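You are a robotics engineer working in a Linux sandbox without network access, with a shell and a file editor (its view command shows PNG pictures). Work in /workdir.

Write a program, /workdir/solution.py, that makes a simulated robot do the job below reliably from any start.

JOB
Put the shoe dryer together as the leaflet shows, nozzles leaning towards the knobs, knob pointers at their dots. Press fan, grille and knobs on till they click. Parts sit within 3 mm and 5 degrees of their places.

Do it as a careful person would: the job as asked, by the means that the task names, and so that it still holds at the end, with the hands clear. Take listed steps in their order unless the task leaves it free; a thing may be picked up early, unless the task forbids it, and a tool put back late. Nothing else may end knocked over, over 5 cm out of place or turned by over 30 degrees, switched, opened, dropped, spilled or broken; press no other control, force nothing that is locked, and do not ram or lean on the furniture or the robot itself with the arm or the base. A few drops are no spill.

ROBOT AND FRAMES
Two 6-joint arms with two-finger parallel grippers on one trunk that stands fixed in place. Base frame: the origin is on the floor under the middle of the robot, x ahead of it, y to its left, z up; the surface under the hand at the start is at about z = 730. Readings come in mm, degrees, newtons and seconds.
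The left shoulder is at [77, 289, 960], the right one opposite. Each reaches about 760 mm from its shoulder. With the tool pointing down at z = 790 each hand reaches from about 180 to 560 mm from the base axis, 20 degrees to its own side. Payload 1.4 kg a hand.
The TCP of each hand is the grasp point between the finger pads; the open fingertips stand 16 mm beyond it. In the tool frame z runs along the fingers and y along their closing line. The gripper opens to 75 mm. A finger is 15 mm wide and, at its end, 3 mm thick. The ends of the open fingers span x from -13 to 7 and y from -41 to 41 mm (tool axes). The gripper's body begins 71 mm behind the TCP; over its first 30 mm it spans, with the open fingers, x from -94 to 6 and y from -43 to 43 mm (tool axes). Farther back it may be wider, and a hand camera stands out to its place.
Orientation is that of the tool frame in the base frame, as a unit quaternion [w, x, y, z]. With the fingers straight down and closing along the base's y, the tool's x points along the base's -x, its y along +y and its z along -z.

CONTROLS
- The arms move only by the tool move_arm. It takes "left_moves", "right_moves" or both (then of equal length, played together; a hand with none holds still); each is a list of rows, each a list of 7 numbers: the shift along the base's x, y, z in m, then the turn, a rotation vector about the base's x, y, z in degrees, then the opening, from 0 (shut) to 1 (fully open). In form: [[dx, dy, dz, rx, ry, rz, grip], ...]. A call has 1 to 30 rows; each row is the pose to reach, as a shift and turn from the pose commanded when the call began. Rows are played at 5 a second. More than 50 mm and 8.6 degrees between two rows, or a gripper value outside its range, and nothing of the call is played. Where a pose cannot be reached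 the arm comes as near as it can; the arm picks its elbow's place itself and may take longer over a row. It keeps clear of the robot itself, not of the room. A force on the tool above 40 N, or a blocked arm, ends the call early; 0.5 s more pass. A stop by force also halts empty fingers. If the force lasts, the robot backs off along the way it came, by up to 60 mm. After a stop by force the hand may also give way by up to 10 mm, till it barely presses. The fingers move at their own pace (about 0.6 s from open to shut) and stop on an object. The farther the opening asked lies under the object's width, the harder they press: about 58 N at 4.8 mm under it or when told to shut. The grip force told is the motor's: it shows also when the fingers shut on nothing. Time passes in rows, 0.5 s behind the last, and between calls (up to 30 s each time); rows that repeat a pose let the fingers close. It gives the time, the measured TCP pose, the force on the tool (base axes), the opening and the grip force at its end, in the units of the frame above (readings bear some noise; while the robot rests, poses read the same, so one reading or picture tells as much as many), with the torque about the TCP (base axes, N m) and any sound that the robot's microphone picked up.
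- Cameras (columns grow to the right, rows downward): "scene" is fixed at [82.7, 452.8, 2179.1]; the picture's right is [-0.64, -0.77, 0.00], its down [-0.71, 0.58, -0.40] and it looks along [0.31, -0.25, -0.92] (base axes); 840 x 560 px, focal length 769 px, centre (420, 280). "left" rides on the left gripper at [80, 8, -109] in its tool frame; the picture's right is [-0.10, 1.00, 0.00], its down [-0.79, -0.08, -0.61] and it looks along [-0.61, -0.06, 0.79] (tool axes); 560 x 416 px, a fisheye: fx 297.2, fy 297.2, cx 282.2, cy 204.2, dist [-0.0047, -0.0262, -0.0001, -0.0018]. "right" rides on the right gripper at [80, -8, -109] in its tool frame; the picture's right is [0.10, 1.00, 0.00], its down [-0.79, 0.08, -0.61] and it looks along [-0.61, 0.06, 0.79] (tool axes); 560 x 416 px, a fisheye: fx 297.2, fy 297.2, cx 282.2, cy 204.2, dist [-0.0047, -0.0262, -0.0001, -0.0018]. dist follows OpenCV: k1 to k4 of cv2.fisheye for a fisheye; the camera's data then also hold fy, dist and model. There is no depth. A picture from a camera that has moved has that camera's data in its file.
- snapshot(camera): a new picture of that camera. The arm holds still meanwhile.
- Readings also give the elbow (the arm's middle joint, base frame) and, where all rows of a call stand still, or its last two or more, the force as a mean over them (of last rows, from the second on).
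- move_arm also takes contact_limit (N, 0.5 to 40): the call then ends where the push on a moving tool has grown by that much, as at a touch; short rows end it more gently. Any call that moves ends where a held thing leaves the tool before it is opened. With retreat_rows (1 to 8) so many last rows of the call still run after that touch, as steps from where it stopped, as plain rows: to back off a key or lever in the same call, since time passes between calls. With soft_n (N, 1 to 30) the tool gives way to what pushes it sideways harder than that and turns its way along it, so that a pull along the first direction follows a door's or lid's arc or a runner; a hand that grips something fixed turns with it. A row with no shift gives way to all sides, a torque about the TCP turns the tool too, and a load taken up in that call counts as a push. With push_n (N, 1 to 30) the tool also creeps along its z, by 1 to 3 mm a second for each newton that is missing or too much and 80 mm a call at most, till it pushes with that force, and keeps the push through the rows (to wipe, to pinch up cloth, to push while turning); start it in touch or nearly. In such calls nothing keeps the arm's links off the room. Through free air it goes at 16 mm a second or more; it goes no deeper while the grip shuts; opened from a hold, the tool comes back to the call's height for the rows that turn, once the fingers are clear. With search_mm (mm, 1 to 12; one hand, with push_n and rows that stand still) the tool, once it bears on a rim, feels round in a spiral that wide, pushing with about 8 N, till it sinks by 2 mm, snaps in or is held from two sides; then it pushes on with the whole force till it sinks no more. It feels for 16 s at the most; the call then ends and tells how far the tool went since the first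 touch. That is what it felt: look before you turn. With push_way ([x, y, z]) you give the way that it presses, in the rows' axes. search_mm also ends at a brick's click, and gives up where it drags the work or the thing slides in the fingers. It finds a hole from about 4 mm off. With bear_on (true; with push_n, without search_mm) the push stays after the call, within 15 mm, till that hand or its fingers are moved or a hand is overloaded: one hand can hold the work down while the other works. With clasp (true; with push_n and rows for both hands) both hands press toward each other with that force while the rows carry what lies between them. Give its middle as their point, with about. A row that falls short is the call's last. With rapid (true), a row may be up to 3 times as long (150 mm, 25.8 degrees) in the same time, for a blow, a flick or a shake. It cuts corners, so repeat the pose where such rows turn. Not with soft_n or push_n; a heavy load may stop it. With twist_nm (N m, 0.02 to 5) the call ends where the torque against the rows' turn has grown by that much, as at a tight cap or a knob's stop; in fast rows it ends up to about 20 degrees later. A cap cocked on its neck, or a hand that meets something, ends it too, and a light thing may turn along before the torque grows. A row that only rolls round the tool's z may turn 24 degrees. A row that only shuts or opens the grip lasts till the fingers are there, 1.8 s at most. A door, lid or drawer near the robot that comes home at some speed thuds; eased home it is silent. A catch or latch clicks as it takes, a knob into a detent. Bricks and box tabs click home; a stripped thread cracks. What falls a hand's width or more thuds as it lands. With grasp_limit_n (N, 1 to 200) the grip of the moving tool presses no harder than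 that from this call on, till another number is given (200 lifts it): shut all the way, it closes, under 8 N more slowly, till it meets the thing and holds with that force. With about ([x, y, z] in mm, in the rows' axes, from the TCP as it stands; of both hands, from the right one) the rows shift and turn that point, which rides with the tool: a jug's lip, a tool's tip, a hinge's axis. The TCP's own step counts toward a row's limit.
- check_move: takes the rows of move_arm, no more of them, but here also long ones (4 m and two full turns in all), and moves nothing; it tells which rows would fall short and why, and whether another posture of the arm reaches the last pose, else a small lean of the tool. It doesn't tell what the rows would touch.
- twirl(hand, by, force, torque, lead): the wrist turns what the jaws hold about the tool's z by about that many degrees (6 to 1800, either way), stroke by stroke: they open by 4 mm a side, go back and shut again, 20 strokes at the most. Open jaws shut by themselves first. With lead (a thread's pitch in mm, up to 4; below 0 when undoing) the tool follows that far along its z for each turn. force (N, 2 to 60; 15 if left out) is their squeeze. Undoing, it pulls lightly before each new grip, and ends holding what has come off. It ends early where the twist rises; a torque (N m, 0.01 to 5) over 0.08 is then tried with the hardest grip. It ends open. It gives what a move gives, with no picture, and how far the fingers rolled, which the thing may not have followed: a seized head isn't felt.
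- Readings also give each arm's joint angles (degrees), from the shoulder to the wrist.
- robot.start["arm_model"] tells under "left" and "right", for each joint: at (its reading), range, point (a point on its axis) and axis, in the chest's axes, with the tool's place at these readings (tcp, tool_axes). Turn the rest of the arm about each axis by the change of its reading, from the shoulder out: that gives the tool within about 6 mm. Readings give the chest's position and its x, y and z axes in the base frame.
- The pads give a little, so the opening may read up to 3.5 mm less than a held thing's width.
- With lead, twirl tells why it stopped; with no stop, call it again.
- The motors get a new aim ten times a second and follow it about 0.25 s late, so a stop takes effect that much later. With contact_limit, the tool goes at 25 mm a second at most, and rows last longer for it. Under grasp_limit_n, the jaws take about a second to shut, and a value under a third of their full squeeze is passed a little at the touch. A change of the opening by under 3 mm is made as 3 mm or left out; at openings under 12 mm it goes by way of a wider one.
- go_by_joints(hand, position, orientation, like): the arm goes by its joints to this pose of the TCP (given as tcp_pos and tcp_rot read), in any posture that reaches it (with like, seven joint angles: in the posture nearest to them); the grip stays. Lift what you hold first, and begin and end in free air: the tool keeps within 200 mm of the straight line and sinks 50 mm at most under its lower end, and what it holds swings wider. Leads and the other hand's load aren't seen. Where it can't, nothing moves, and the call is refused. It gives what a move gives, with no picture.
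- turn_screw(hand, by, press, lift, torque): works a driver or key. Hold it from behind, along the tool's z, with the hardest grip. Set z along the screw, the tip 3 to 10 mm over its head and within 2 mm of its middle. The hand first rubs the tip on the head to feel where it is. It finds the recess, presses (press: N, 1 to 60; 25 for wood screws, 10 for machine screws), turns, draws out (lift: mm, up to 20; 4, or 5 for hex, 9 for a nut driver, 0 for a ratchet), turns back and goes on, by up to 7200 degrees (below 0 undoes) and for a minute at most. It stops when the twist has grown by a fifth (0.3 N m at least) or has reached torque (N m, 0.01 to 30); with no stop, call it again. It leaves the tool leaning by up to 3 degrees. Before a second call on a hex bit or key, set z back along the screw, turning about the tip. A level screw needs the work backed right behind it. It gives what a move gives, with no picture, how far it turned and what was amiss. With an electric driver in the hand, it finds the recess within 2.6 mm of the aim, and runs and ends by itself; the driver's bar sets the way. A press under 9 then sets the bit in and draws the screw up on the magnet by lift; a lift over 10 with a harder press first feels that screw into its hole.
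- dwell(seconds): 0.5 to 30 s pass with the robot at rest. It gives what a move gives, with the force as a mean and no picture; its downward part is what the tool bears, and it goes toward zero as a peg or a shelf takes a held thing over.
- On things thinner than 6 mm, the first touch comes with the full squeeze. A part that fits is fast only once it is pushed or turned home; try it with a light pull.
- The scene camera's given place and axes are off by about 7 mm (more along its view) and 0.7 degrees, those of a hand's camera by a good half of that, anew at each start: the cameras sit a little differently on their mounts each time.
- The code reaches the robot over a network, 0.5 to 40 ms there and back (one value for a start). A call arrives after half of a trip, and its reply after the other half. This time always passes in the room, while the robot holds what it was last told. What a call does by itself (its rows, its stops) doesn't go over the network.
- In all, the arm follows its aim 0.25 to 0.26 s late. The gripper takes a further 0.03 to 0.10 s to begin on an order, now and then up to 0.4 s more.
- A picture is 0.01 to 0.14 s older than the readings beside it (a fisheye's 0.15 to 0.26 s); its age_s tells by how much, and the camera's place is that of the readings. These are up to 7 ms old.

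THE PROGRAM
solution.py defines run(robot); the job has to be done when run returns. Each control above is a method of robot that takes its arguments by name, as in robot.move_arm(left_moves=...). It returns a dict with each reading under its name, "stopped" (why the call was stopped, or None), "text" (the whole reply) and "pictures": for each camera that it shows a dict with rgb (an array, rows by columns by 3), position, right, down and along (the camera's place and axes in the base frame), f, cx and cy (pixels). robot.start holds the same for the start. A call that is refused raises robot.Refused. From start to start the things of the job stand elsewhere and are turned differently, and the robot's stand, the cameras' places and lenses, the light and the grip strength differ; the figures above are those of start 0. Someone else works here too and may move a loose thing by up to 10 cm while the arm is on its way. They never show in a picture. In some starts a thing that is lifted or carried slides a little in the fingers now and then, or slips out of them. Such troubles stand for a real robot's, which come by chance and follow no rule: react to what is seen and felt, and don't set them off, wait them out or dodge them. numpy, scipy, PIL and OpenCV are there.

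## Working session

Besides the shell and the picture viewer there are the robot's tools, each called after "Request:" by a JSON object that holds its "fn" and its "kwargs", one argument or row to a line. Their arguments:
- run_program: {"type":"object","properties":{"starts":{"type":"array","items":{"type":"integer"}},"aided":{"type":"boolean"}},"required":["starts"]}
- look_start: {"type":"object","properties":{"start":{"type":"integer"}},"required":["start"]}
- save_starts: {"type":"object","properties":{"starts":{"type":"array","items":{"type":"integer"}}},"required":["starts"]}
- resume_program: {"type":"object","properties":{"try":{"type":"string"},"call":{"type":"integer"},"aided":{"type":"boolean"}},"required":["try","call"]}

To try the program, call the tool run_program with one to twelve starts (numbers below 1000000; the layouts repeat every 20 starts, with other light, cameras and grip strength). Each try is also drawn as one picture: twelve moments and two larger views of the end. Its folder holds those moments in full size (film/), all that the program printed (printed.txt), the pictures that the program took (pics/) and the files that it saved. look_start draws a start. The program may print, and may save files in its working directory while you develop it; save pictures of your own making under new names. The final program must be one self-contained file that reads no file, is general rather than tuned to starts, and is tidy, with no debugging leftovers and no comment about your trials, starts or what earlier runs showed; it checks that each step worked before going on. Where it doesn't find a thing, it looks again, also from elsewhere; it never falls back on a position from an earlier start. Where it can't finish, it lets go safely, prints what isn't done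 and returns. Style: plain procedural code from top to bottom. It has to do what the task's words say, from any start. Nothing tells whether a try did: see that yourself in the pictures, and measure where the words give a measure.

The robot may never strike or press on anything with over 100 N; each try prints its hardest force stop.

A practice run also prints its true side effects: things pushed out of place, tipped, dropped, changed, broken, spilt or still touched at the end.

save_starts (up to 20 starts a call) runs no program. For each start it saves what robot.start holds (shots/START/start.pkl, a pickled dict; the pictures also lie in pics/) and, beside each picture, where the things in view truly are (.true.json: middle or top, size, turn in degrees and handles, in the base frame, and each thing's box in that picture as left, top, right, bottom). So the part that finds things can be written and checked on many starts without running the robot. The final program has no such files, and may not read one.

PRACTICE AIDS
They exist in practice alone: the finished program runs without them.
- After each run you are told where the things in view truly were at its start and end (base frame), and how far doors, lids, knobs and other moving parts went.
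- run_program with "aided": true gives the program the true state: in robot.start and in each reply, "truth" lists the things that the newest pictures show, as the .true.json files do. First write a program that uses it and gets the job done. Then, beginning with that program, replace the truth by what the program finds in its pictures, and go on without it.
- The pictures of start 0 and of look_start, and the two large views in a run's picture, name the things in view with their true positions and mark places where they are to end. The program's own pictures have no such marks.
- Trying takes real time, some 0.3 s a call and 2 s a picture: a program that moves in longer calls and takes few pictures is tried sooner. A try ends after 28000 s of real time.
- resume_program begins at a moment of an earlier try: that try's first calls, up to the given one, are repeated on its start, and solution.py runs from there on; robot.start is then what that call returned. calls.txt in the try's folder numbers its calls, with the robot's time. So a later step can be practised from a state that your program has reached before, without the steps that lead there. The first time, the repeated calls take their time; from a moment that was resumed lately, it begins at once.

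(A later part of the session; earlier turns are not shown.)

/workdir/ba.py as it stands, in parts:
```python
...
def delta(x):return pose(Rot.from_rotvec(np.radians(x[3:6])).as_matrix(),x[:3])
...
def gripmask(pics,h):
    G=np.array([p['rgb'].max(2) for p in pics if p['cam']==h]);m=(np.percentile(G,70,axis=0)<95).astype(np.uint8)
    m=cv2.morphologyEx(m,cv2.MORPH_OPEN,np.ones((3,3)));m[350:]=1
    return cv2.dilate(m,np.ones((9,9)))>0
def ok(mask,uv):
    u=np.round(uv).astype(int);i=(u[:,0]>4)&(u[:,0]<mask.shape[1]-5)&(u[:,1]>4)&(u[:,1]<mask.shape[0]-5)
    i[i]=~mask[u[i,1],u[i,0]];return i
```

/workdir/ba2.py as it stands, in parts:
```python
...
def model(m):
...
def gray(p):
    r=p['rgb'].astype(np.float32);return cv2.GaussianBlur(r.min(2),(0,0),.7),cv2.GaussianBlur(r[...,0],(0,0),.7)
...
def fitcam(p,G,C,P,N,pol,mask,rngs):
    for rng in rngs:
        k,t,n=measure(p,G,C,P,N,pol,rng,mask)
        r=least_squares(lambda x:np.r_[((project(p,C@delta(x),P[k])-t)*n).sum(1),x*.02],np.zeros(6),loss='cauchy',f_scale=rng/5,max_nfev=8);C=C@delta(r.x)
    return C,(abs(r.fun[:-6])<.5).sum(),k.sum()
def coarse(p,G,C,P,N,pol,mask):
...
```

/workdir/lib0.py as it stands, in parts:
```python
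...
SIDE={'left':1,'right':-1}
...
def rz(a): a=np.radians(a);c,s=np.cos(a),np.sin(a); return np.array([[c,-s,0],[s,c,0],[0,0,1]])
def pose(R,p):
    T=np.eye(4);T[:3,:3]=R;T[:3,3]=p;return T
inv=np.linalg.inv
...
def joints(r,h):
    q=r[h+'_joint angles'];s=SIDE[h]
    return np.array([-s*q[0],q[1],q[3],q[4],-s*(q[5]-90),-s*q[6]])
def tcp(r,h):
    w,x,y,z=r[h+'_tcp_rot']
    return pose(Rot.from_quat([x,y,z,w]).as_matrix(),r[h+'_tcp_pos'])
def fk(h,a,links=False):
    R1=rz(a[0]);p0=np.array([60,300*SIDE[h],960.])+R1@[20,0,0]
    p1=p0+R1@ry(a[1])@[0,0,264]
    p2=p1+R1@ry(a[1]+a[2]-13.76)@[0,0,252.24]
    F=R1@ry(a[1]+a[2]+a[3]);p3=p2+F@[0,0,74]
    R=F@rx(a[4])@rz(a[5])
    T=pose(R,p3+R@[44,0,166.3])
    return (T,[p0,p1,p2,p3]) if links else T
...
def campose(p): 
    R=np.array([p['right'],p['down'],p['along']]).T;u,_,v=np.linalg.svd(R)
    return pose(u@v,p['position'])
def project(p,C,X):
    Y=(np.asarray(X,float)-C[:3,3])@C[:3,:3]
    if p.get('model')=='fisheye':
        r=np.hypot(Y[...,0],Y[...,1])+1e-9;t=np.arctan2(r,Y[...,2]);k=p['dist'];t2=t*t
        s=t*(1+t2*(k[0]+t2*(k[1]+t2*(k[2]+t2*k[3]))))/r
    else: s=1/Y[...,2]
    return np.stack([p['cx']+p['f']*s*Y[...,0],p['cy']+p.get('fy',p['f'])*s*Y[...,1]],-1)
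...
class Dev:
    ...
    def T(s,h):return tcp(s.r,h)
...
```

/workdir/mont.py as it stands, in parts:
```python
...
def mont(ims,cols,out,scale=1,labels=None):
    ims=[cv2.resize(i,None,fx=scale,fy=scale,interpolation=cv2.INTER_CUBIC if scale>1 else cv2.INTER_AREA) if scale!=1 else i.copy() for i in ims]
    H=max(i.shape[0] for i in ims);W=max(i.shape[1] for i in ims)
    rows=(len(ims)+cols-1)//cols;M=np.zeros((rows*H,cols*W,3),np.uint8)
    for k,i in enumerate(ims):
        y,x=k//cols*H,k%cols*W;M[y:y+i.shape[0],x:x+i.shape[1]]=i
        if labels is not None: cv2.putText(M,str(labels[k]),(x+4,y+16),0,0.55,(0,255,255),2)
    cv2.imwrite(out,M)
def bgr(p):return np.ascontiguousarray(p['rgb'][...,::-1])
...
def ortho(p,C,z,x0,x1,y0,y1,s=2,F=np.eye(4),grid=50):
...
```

View /workdir/tmp/a.png

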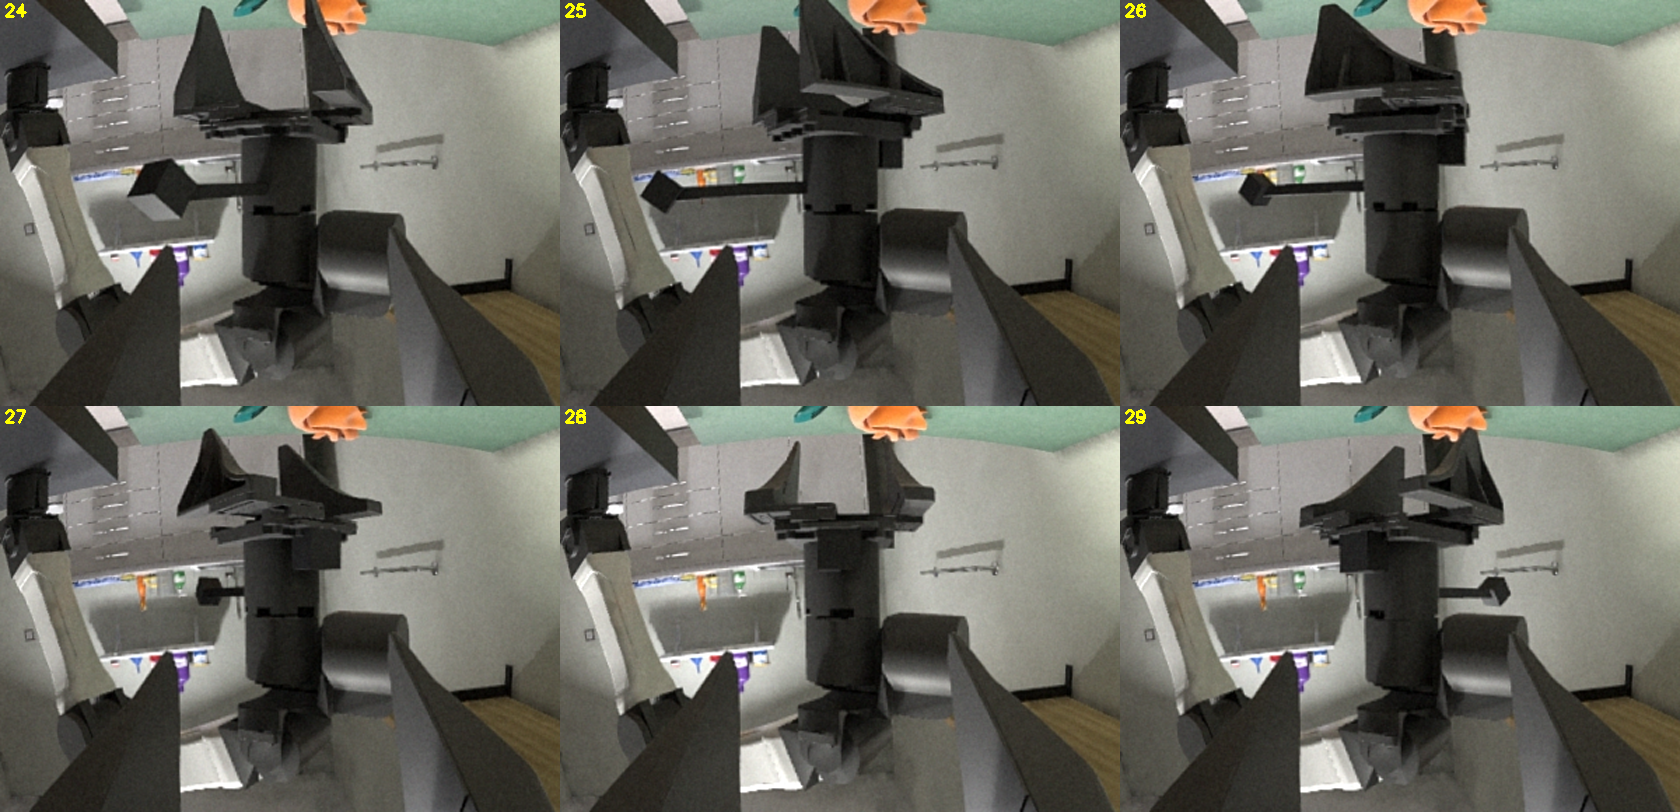

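View /workdir/tmp/b.png

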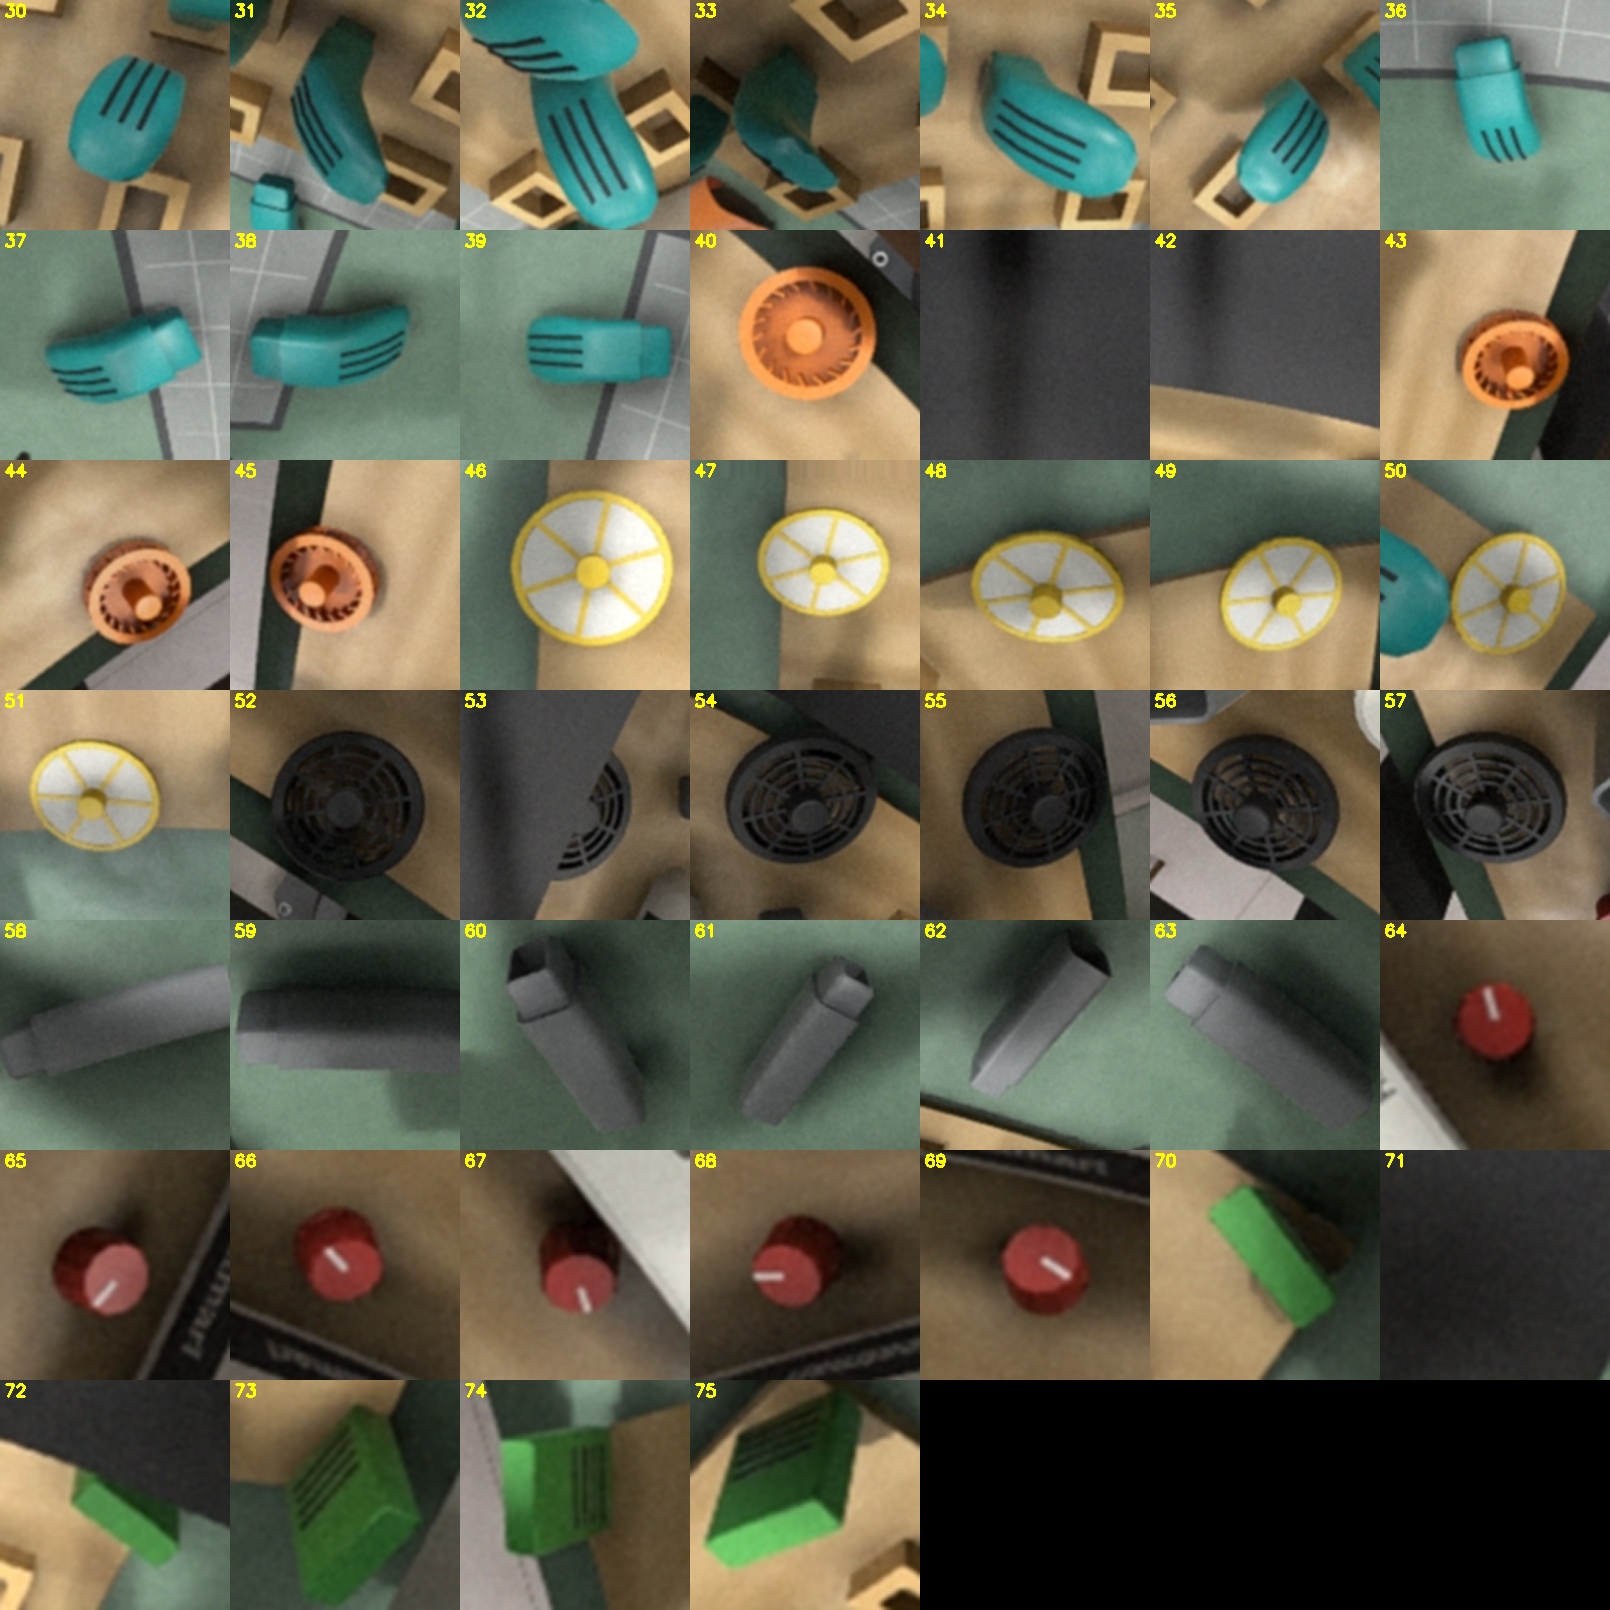

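```bash
cd /workdir; cat > cal6.py <<'E'
from ba2 import *
import sys
log,pics=pickle.load(open('runs/006_start5/log.pkl','rb'));_,m,_=pickle.load(open('tmp/ba2.pkl','rb'))
masks={h:gripmask([p for p in pics if p['tag']!='grip'],h) for h in SIDE}
P,N,pol=model(m);B=pose(np.eye(3),[400,45,800]);Cs={};good=[]
for i,p in enumerate(pics):
    if p['tag']=='cal':
        G=gray(p);C=coarse(p,G,inv(B)@campose(p),P,N,pol,masks[p['cam']]);Cs[i],n,k=fitcam(p,G,C,P,N,pol,masks[p['cam']],[8,5,3,2,1.5]);print(i,n,k)
        if n>130 and n>.7*k:good.append(i)
def tool(x,p,h=None):
    h=h or p['cam'];o=x[4:16] if h=='left' else x[16:28];a=joints(p['r'],h)
    return fk(h,a+o[:6])@inv(fk(h,a))@tcp(p['r'],h)
def pred(x,i):
    p=pics[i];h=p['cam'];o=x[4:16] if h=='left' else x[16:28]
    return inv(pose(rz(x[3]),x[:3]))@tool(x,p)@inv(tcp(p['r'],h))@campose(p)@delta(o[6:])
def res(x):
    out=[]
    for i in good:
        E=inv(pred(x,i))@Cs[i];out.append(np.r_[E[:3,3],np.degrees(Rot.from_matrix(E[:3,:3]).as_rotvec())*3])
    for o in(x[4:16],x[16:28]):out.append(o*np.r_[[.2]*6,[.3]*3,[3]*3])
    return np.concatenate(out+[[(x[2]-800)*5,x[3]*10]])
x=np.zeros(28);x[:4]=[400,45,800,0]
for it in range(3):
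    x=least_squares(res,x,loss='soft_l1').x;good=[]
    for i,p in enumerate(pics):
        if p['cam']=='scene':continue
        Cs[i]=pred(x,i)
        if p['tag'] in('grip','other'):continue
        C,n,k=fitcam(pics[i],gray(pics[i]),pred(x,i),P,N,pol,masks[p['cam']],[4,3,2,1.5,1.5])
        if n>100 and n>.7*k:good.append(i);Cs[i]=C
    print(len(good),x[:4],x[4:16],x[16:],sep='\n')
r=res(x)[:6*len(good)].reshape(-1,6);print(r.std(0),np.median(abs(r),0),good)
K=pose(rz(x[3]),x[:3])
for i in Cs:
    p=pics[i];p['C']=K@Cs[i];p['good']=i in good;p['T']={h:tool(x,p,h) for h in SIDE};p['Cm']=K@pred(x,i)
    if i in(1,12):print(inv(p['T'][p['cam']])@p['Cm'])
pickle.dump((pics,K,masks),open('tmp/cal6.pkl','wb'))
E
python3 cal6.py
python3 - <<'E'
from mont import *
pics,K,masks=pickle.load(open('tmp/cal6.pkl','rb'))
mont([bgr(pics[i])[140:400,70:490] for i in (6,9,11,18,21,23)],3,'tmp/a.png',1.3)
import json
for s in range(0,20,2):
    o=[]
    for h in SIDE:
        st=pickle.load(open(f'shots/{s}/start.pkl','rb'));M=inv(tcp(st,h))@campose(st['pictures'][h]);o+=list(M[:3,3])
    print(np.array(o))
E
```

```text
1 363 367
2 222 225
3 148 151
4 304 321
5 337 374
12 318 330
13 234 244
14 236 251
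15 140 146
16 437 460
17 246 263
32
[405.03  43.85 800.     0.06]
[ 1.    1.28 -1.04  0.14  0.06  1.41  1.25  2.48  1.48 -0.13 -0.09 -0.09]
[ 1.63 -0.58  0.61 -2.51  2.82  2.96 -2.54 -4.48 -6.86 -0.38  0.07  0.14]
36
[403.75  48.45 800.     1.22]
[ 1.47 -0.07  0.28 -0.03 -0.    0.68  1.19  0.07  4.3  -0.03 -0.03 -0.05]
[ 2.13  0.06 -0.39 -2.37  2.5   2.37 -1.75 -2.97 -6.77 -0.52  0.03  0.08]
37
[403.87  48.31 800.01   1.26]
[ 1.46  0.01  0.22  0.02  0.02  0.63  1.19  0.35  4.17 -0.05 -0.1  -0.11]
[ 2.12  0.05 -0.43 -2.5   2.43  2.34 -2.06 -3.   -6.93 -0.36 -0.06  0.02]
[0.8  1.17 1.08 1.02 1.17 0.77] [0.42 0.68 0.7  0.65 0.71 0.55] [1, 2, 3, 4, 5, 12, 13, 14, 15, 16, 17, 31, 32, 34, 35, 43, 44, 46, 47, 52, 53, 54, 55, 56, 57, 58, 62, 63, 64, 65, 66, 67, 68, 69, 70, 72, 74]
[[   0.1    -0.78   -0.61   86.74]
 [   1.      0.08    0.06  -11.61]
 [   0.     -0.62    0.79 -112.72]
 [   0.      0.      0.      1.  ]]
[[  -0.1    -0.79   -0.61   77.81]
 [   1.     -0.08   -0.06    8.15]
 [   0.     -0.61    0.79 -106.41]
 [   0.      0.      0.      1.  ]]
[  79.95    7.21 -109.4    78.88   -9.3  -108.86]
[  79.8     7.58 -109.5    79.06   -6.66 -109.25]
[  80.69    8.08 -109.5    81.     -8.99 -109.01]
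[  80.5     7.11 -109.48   79.34   -9.7  -109.08]
[  79.61    8.5  -109.71   80.85   -6.78 -109.1 ]
[  80.79    7.74 -109.69   81.06   -8.84 -109.09]
[  79.98    7.16 -109.27   79.58   -9.41 -109.06]
[  80.34    6.96 -109.53   79.27   -9.01 -109.11]
[  80.18    8.48 -109.39   81.23   -6.64 -108.87]
[  80.6     7.79 -109.57   81.     -9.03 -109.07]
```

View /workdir/tmp/a.png

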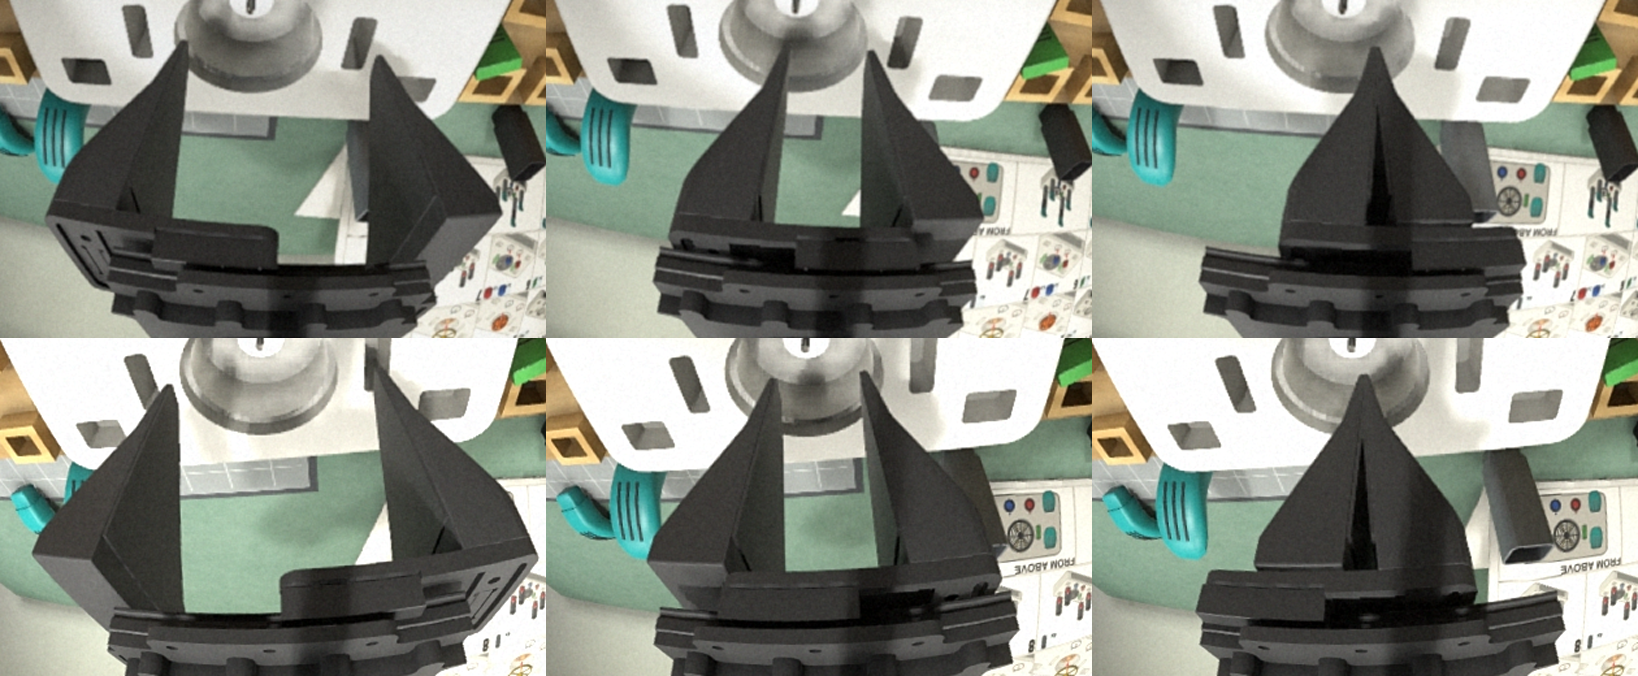

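```bash
cd /workdir
python3 - <<'E'
from mont import *
pics,K,masks=pickle.load(open('tmp/cal6.pkl','rb'))
ims=[]
for i in (24,25,26,27,28,29):
    p=pics[i];T=p['T']['right'];print(i,(inv(T)@p['C'])[:3,3])
def view(i,ax,val):
    p=pics[i];T=p['T']['right']
    R=np.array([[0,0,-1],[1,0,0],[0,-1,0]]).T if ax=='y' else np.array([[0,0,-1],[0,1,0],[1,0,0]]).T
    im=ortho(p,p['C'],val,-30,260,-130,120,2.2,T@pose(R,[0,0,0]),20)
    return (255*(im/255.)**.6).astype(np.uint8)
mont([view(25,'y',45),view(26,'y',0),view(28,'x',-60)],3,'tmp/a.png')
E
```

```text
24 [ 248.03  120.03 -119.26]
25 [ 105.67  276.58 -121.56]
26 [-106.68  310.96 -123.5 ]
27 [-291.11  198.47 -123.01]
28 [-360.35   -9.69 -121.51]
29 [-279.77 -210.59 -122.  ]
```

View /workdir/tmp/a.png

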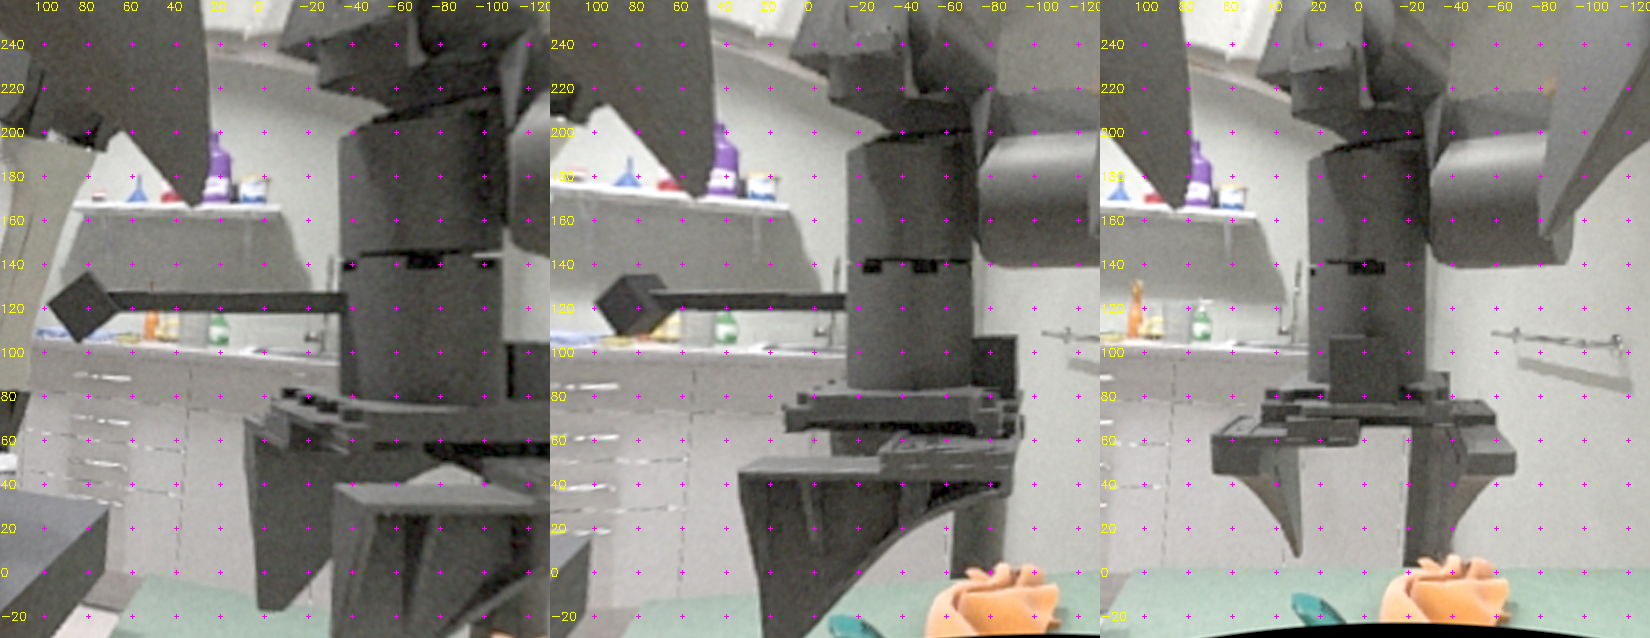

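```bash
cd /workdir; cat > sil.py <<'E'
from ba import *
def ring(r,z,n=24):
    t=np.arange(n)*2*np.pi/n;return np.stack([r*np.cos(t),r*np.sin(t),z+0*t],1)
def oblong(a,b,r,z):
    t=np.radians(np.arange(16)//4*90+np.arange(16)%4*30);sx=np.repeat([1,-1,-1,1],4);sy=np.repeat([1,1,-1,-1],4)
    return np.stack([sx*(a-r)+r*np.cos(t),sy*(b-r)+r*np.sin(t),z+0*t],1)
def outline(V,pieces,c,step=2.5):
    """samples (i,j,t) of silhouette of union of convex pieces seen from c"""
    d=V-c;w=V.mean(0)-c;w/=np.linalg.norm(w);u=np.cross(w,[.3,.5,.81]);u/=np.linalg.norm(u);v=np.cross(w,u)
    q=np.stack([d@u,d@v],1)/(d@w)[:,None]*300
    hulls=[np.array(p)[cv2.convexHull(q[p].astype(np.float32),returnPoints=False)[:,0]] for p in pieces]
    I=[];J=[];Tt=[]
    for k,h in enumerate(hulls):
        g=np.roll(h,-1);L=np.linalg.norm(q[g]-q[h],axis=1);cum=np.r_[0,np.cumsum(L)];s=np.arange(step/2,cum[-1],step);e=np.searchsorted(cum,s)-1;t=(s-cum[e])/L[e]
        i,j=h[e],g[e];X=V[i]+(V[j]-V[i])*t[:,None]-c;x=np.stack([X@u,X@v],1)/(X@w)[:,None]*300;keep=np.ones(len(s),bool)
        for m,h2 in enumerate(hulls):
            if m!=k:
                E=q[np.roll(h2,-1)]-q[h2];n=np.stack([E[:,1],-E[:,0]],1)/np.linalg.norm(E,axis=1)[:,None]
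                keep&=((x[:,None]-q[h2])*n).sum(2).max(1)>.02
        I.append(i[keep]);J.append(j[keep]);Tt.append(t[keep])
    return np.concatenate(I),np.concatenate(J),np.concatenate(Tt)
def pts(V,S):return V[S[0]]+(V[S[1]]-V[S[0]])*S[2][:,None]
def uvn(p,C,V,S):
    P=pts(V,S);D=V[S[1]]-V[S[0]];uv=project(p,C,P);t=project(p,C,P+.1*D/np.linalg.norm(D,axis=1)[:,None])-uv;t/=np.linalg.norm(t,axis=1)[:,None]+1e-12
    return uv,np.stack([t[:,1],-t[:,0]],1)
def csearch(im,uv,n,rng,prob=None):
    s=np.arange(-rng-1,rng+1.01,.5);q=(uv[:,None]+s[None,:,None]*n[:,None]).astype(np.float32)
    pr=cv2.remap(im,q[...,0],q[...,1],cv2.INTER_LINEAR);d=np.linalg.norm(pr[:,3:]-pr[:,:-3],axis=2);s=(s[3:]+s[:-3])/2;sc=d*np.exp(-.5*(s/rng)**2)
    if prob is not None:
        f=lambda o:cv2.remap(prob,*[(uv[:,None]+(s+o)[None,:,None]*n[:,None])[...,k].astype(np.float32) for k in(0,1)],cv2.INTER_LINEAR)
        sc=sc*np.clip(f(-1.5)-f(1.5)+.1,0.01,1)
    sc[:,1:-1]*=(d[:,1:-1]>=d[:,2:])&(d[:,1:-1]>=d[:,:-2]);k=sc[:,1:-1].argmax(1)+1;i=np.arange(len(k));a,b,c=d[i,k-1],d[i,k],d[i,k+1];den=a-2*b+c
    return s[k]+.5*np.clip(.5*(a-c)/np.where(den<0,den,-1e9),-1,1),sc[i,k]
def stack(rings,groups):
    o=np.r_[0,np.cumsum([len(r) for r in rings])];return np.vstack(rings),[np.concatenate([np.arange(o[k],o[k+1]) for k in g]) for g in groups]
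def loop(o,n):i=o+np.arange(n);return i,o+(np.arange(n)+1)%n,np.full(n,.5)
def fitshape(build,m0,sig,insts,rngs=(6,4,3,2,1.5,1.5),thr=3,out='tmp/a.png',show=12):
    """insts: list of dict(T,sig(6),views=[(pic,mask,prob)])"""
    m=np.array(m0,float);m0=m.copy();sig=np.array(sig,float);X=np.zeros((len(insts),6));V_=[(k,v) for k,I in enumerate(insts) for v in I['views']];Y=np.zeros((len(V_),2))
    ims=[cv2.GaussianBlur(v[0]['rgb'].astype(np.float32),(0,0),.6) for k,v in V_]
    def camof(j,X,Y):k,v=V_[j];return inv(insts[k]['T']@delta(X[k]))@v[0]['C']@delta([0,0,0,*Y[j],0])
    for rng in rngs:
        obs=[]
        for j,(k,v) in enumerate(V_):
            V,pc,loops=build(m,v[0]);C=camof(j,X,Y);S=outline(V,pc,C[:3,3]);uv,n=uvn(v[0],C,V,S);off,st=csearch(ims[j],uv,n,rng,v[2])
            for o,cnt in loops:
                S2=loop(o,cnt);u2,n2=uvn(v[0],C,V,S2);o2,s2=csearch(ims[j],u2,n2,min(rng,3));S=tuple(np.r_[a,b] for a,b in zip(S,S2));uv=np.r_[uv,u2];n=np.r_[n,n2];off=np.r_[off,o2];st=np.r_[st,s2]
            kk=ok(v[1],uv)&(st>thr);obs.append((tuple(a[kk] for a in S),uv[kk]+off[kk,None]*n[kk],n[kk]))
        def un(x):return x[:len(m)],x[len(m):len(m)+X.size].reshape(-1,6),x[len(m)+X.size:].reshape(-1,2)
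        def res(x):
            mm,XX,YY=un(x)
            return np.concatenate([((project(v[0],camof(j,XX,YY),pts(build(mm,v[0])[0],obs[j][0]))-obs[j][1])*obs[j][2]).sum(1) for j,(k,v) in enumerate(V_)])
        def full(x):
            mm,XX,YY=un(x);r=res(x);f=rng/4;r=np.sign(r)*f*np.sqrt(np.log1p((r/f)**2))
            return np.r_[r,(mm-m0)/sig,(XX/np.array([I['sig'] for I in insts])).ravel(),YY.ravel()/.15]
        r=least_squares(full,np.r_[m,X.ravel(),Y.ravel()],max_nfev=6);m,X,Y=un(r.x)
    print('n',len(res(r.x)),'med',np.median(abs(res(r.x))).round(3),'\n m',m.round(2).tolist())
    for k,I in enumerate(insts):T=I['T']@delta(X[k]);I['fit']=T;print(' pose',T[:3,3],X[k])
    tiles=[]
    for j in np.unique(np.linspace(0,len(V_)-1,show).astype(int)):
        k,v=V_[j];V,pc,loops=build(m,v[0]);C=camof(j,X,Y);uv=project(v[0],C,pts(V,outline(V,pc,C[:3,3])))
        for o,cnt in loops:uv=np.r_[uv,project(v[0],C,V[o:o+cnt])]
        c=(uv.max(0)+uv.min(0))/2;w=int((uv.max(0)-uv.min(0)).max()*.6)+3;t=cv2.resize(cv2.getRectSubPix(bgr(v[0]),(2*w,2*w),(float(c[0]),float(c[1]))),(270,270),interpolation=cv2.INTER_CUBIC)
        for u in (uv-c)*270/(2*w)+134.5:cv2.circle(t,(int(round(u[0])),int(round(u[1]))),1,(255,0,255),-1)
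        tiles.append(t)
    if out:mont(tiles,6,out)
    return m,tiles
E
cat > shape1.py <<'E'
from sil import *
pics,K,masks=pickle.load(open('tmp/cal6.pkl','rb'))
W=K@inv(pose(np.eye(3),[399,41,800]))
def hsv(p):return cv2.cvtColor(cv2.GaussianBlur(p['rgb'],(0,0),.7),cv2.COLOR_RGB2HSV).astype(np.float32)
def teal(p):h=hsv(p);return cv2.GaussianBlur(((abs(h[...,0]-88)<9)&(h[...,1]>100)).astype(np.float32),(0,0),.7)
def nozzle(m,p=None):
    R=[oblong(m[0]-m[3],m[1]-m[3],3,0),oblong(m[0],m[1],3,m[4]),oblong(m[0],m[1],3,m[2]),oblong(m[5],m[6],4,m[2])]
    for k in range(6):
        x,z,an,a,b,r=m[7+6*k:13+6*k];R.append(oblong(a,b,r*a,0)@ry(-an).T+[x,0,z])
    return *stack(R,[(0,1,2)]+[(k,k+1) for k in range(3,9)]),[]
m0=[10.8,14.8,16,1.5,3,14,18, -1,30,8,14,19,.4, -5,44,20,13,20,.5, -12,57,32,12,20,.6, -20,68,42,10,19.5,.7, -29,77,50,7.5,17,.8, -38,83,55,3,10,.9]
sig=[.3,.3,2,.5,1,.3,.3]+[3,3,3,2,2,.15]*6
def noz(c,yaw,tilt=0):R=rz(yaw+90)@ry(-tilt);return W@pose(R,np.array(c)-R@[-14,0,43])
V=lambda ids,f:[(pics[i],masks[pics[i]['cam']],f(pics[i])) for i in ids]
I=[dict(T=noz([409,-228,784],172),sig=[3,3,2,.3,.3,3],views=V([30,31,32,33,34,35],teal)),dict(T=noz([617,-242,741],105-180,0),sig=[5]*6,views=V([36,37,38,39],teal)),
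   dict(T=noz([523,-104,784],86),sig=[3,3,2,.3,.3,3],views=V([1,3,4,5,12,13,15,16],teal))]
R=rz(105+90)@ry(-70)
best=None
for yaw in range(-180,180,15):
  for tl in(70,):
    R=rz(yaw)@ry(-tl);T=W@pose(R,np.array([617,-242,741])-R@[-14,0,43]);Vv=nozzle(np.array(m0))[0];sc=0
    for v in I[1]['views']:u=np.clip(project(v[0],inv(T)@v[0]['C'],Vv).astype(int),0,[559,415]);sc+=v[2][u[:,1],u[:,0]].mean()
    if best is None or sc>best[0]:best=(sc,yaw,T)
print(best[:2]);I[1]['T']=best[2]
m,_=fitshape(nozzle,m0,sig,I,rngs=(8,6,4,3,2,1.5),show=18)
Vv=nozzle(m)[0];print(Vv.min(0),Vv.max(0));print(m[7:].reshape(-1,6))
E
time python3 shape1.py
```

```text
(np.float32(2.682627), -165)
n 1293 med 0.226 
 m [10.92, 14.79, 17.26, 1.31, 3.15, 13.68, 17.53, 0.05, 32.17, 8.43, 13.74, 17.48, 0.4, -1.93, 45.41, 18.72, 12.96, 18.13, 0.46, -8.3, 58.32, 31.44, 10.33, 20.14, 0.63, -19.77, 70.33, 41.97, 7.54, 20.95, 0.8, -32.98, 79.68, 49.19, 4.65, 18.08, 0.86, -42.1, 84.29, 55.05, -0.18, 8.97, 0.9]
 pose [ 417.9  -233.35  743.45] [-0.93 -0.37  2.44 -0.05  0.02  0.65]
 pose [ 587.77 -243.4   740.5 ] [ 0.04  1.76  2.91  1.49  1.97 -0.57]
 pose [518.11 -93.37 743.34] [-1.07  0.06  2.33 -0.07 -0.01  0.41]
[-42.21 -20.95   0.  ] [13.68 20.95 84.44]
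[[  0.05  32.17   8.43  13.74  17.48   0.4 ]
 [ -1.93  45.41  18.72  12.96  18.13   0.46]
 [ -8.3   58.32  31.44  10.33  20.14   0.63]
 [-19.77  70.33  41.97   7.54  20.95   0.8 ]
 [-32.98  79.68  49.19   4.65  18.08   0.86]
 [-42.1   84.29  55.05  -0.18   8.97   0.9 ]]
real	0m19.380s
user	0m22.569s
sys	0m0.136s
```

View /workdir/tmp/a.png

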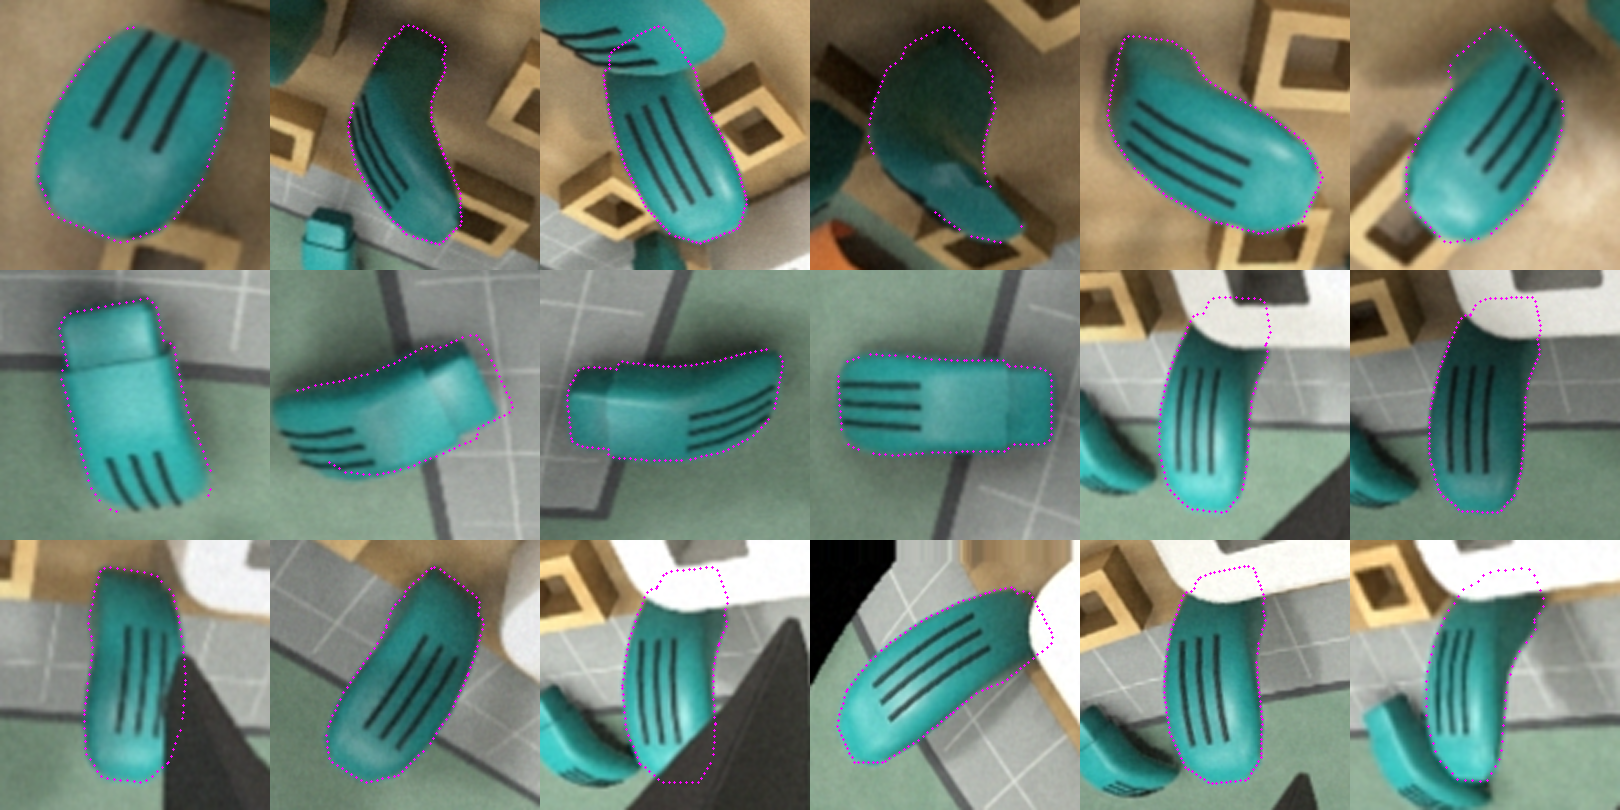

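```bash
cd /workdir; cat > shape2.py <<'E'
from sil import *
pics,K,masks=pickle.load(open('tmp/cal6.pkl','rb'))
W=K@inv(pose(np.eye(3),[399,41,800]))
V=lambda ids:[(pics[i],masks[pics[i]['cam']],None) for i in ids]
flat=[3,3,.7,.2,.2,.01];tiles=[]
def fan(m,p=None):
    R=[ring(m[0],0),ring(m[0],m[1]),ring(m[2],m[1]),ring(m[3],m[4]),ring(m[3],3)];return *stack(R,[(0,1),(3,4)]),[(24,24),(48,24),(72,24)]
print('fan');tiles+=fitshape(fan,[30,16,24,8,25],[.3,3,3,3,.3],[dict(T=W@pose(np.eye(3),[214,-196,741]),sig=[3,3,2,.2,.2,.01],views=V([40,43,44,45]))],out=None,show=3,rngs=(5,3,2,2,1.5))[1]
def filt(m,p=None):
    R=[ring(m[0],0),ring(m[0],m[1]),ring(m[2],m[1]),ring(m[3],m[4]),ring(m[3],3)];return *stack(R,[(0,1),(3,4)]),[(48,24),(72,24)]
print('filter');tiles+=fitshape(filt,[38.3,3,35,7,14],[.3,1,3,3,.3],[dict(T=W@pose(np.eye(3),[273,-325,741]),sig=[3,3,2,.2,.2,.01],views=V([46,47,48,49,50,51]))],out=None,show=3,rngs=(4,3,2,2,1.5))[1]
def gril(m,p=None):
    R=[ring(m[5],0),ring(m[5],m[6]),ring(m[0],m[6]),ring(m[0],m[1]),ring(m[2],m[1]),ring(m[3],m[4]),ring(m[3],10)];return *stack(R,[(0,1),(2,3),(5,6)]),[(120,24)]
print('grille');tiles+=fitshape(gril,[43,10,37,9,27,38.3,7],[.3,3,3,3,.3,1,3],[dict(T=W@pose(np.eye(3),[225,181,741]),sig=[3,3,1,.2,.2,.01],views=V([52,54,55,56,57,65,66,67]))],out=None,show=3,thr=2,rngs=(4,3,2,2,1.5))[1]
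def knob(m,p=None):
    R=[ring(m[0],0),ring(m[1],m[2])];return *stack(R,[(0,1)]),[(24,24)]
print('knob');tiles+=fitshape(knob,[13,11,17.5],[1,2,.5],[dict(T=W@pose(np.eye(3),[283,83,741]),sig=[3,3,1,.2,.2,.01],views=V([64,65,66,67,68,69]))],out=None,show=3,rngs=(4,3,2,1.5))[1]
def cart(m,p=None):
    R=[oblong(m[0]-m[4],m[1]-m[4],m[3],0),oblong(m[0],m[1],m[3],3),oblong(m[0],m[1],m[3],m[2])];return *stack(R,[(0,1,2)]),[(32,16)]
print('cart');tiles+=fitshape(cart,[18,6,44,2,1],[.5,.5,.5,1,1],[dict(T=W@pose(rz(162+90),[215,415,741]),sig=[3,3,1,.2,.2,2],views=V([70,73,74,75]))],out=None,show=3,rngs=(5,3,2,1.5))[1]
def duct(m,p=None):
    R=[oblong(m[0]-m[3],m[1]-m[3],3,0),oblong(m[0],m[1],3,m[4]),oblong(m[0],m[1],3,m[2]),oblong(m[5],m[6],m[7],m[2]),oblong(m[5],m[6],m[7],m[8])];return *stack(R,[(0,1,2),(3,4)]),[]
R=np.array([[0,0,1],[0,-1,0],[1,0,0]]).T@rz(90);best=None
for yaw in range(-180,180,4):
    Rr=rz(yaw)@ry(90)@rz(90);T=W@pose(Rr,np.array([331,526,748])-Rr@[0,0,51.5]);Vv,pc,_=duct([10.8,14.8,18,1.3,3,14,18,4,103]);sc=0
    for v in V([58,59,60,61,62,63]):
        C=inv(T)@v[0]['C'];uv,n=uvn(v[0],C,Vv,outline(Vv,pc,C[:3,3]));sc+=np.minimum(csearch(v[0]['rgb'].astype(np.float32),uv,n,3)[1],30).mean()
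    if best is None or sc>best[0]:best=(sc,yaw,T)
print('duct',best[:2]);tiles+=fitshape(duct,[10.8,14.8,18,1.3,3,14,18,4,103],[.5,.5,2,1,1,.3,.3,2,.3],[dict(T=best[2],sig=[3]*6,views=V([58,59,60,61,62,63])),dict(T=W@pose(rz(-56+90),[313,227,741]),sig=[3,3,1,.2,.2,2],views=V([52,55,56,65,66]))],out=None,show=9,rngs=(5,3,2,1.5))[1]
mont(tiles,6,'tmp/a.png')
E
time python3 shape2.py
```

```text
fan
n 606 med 0.184 
 m [31.12, 13.87, 24.84, 7.75, 25.02]
 pose [ 223.43 -193.39  742.23] [-0.72 -0.66  1.22  0.01  0.01 -0.  ]
filter
n 867 med 0.286 
 m [38.19, 3.22, 33.88, 7.59, 13.71]
 pose [ 284.72 -321.66  742.75] [-1.27 -1.25  1.74 -0.17  0.12 -0.  ]
grille
n 870 med 0.197 
 m [42.97, 12.54, 37.0, 10.09, 26.96, 38.3, 5.82]
 pose [226.8  184.38 740.68] [-0.02 -0.06 -0.33  0.11 -0.03 -0.  ]
knob
n 99 med 0.159 
 m [13.5, 11.15, 17.61]
 pose [286.98  87.82 741.52] [ 0.02  0.09  0.51  0.   -0.01 -0.  ]
cart
n 107 med 0.364 
 m [17.85, 6.03, 44.2, 2.41, 0.9]
 pose [210.61 419.6  741.68] [-1.08 -1.43  0.67 -0.01  0.02  2.35]
duct (np.float64(83.73271908191099), 80)
n 818 med 0.35 
 m [10.82, 14.61, 17.96, 1.5, 3.26, 13.45, 17.94, 4.45, 102.79]
 pose [316.84 482.88 749.35] [ 0.84  1.34  1.99 -0.91  1.02  0.61]
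 pose [314.43 232.4  740.2 ] [ 0.54 -0.34 -0.81  0.06  0.03 -0.56]
real	0m5.040s
user	0m8.731s
sys	0m0.064s
```

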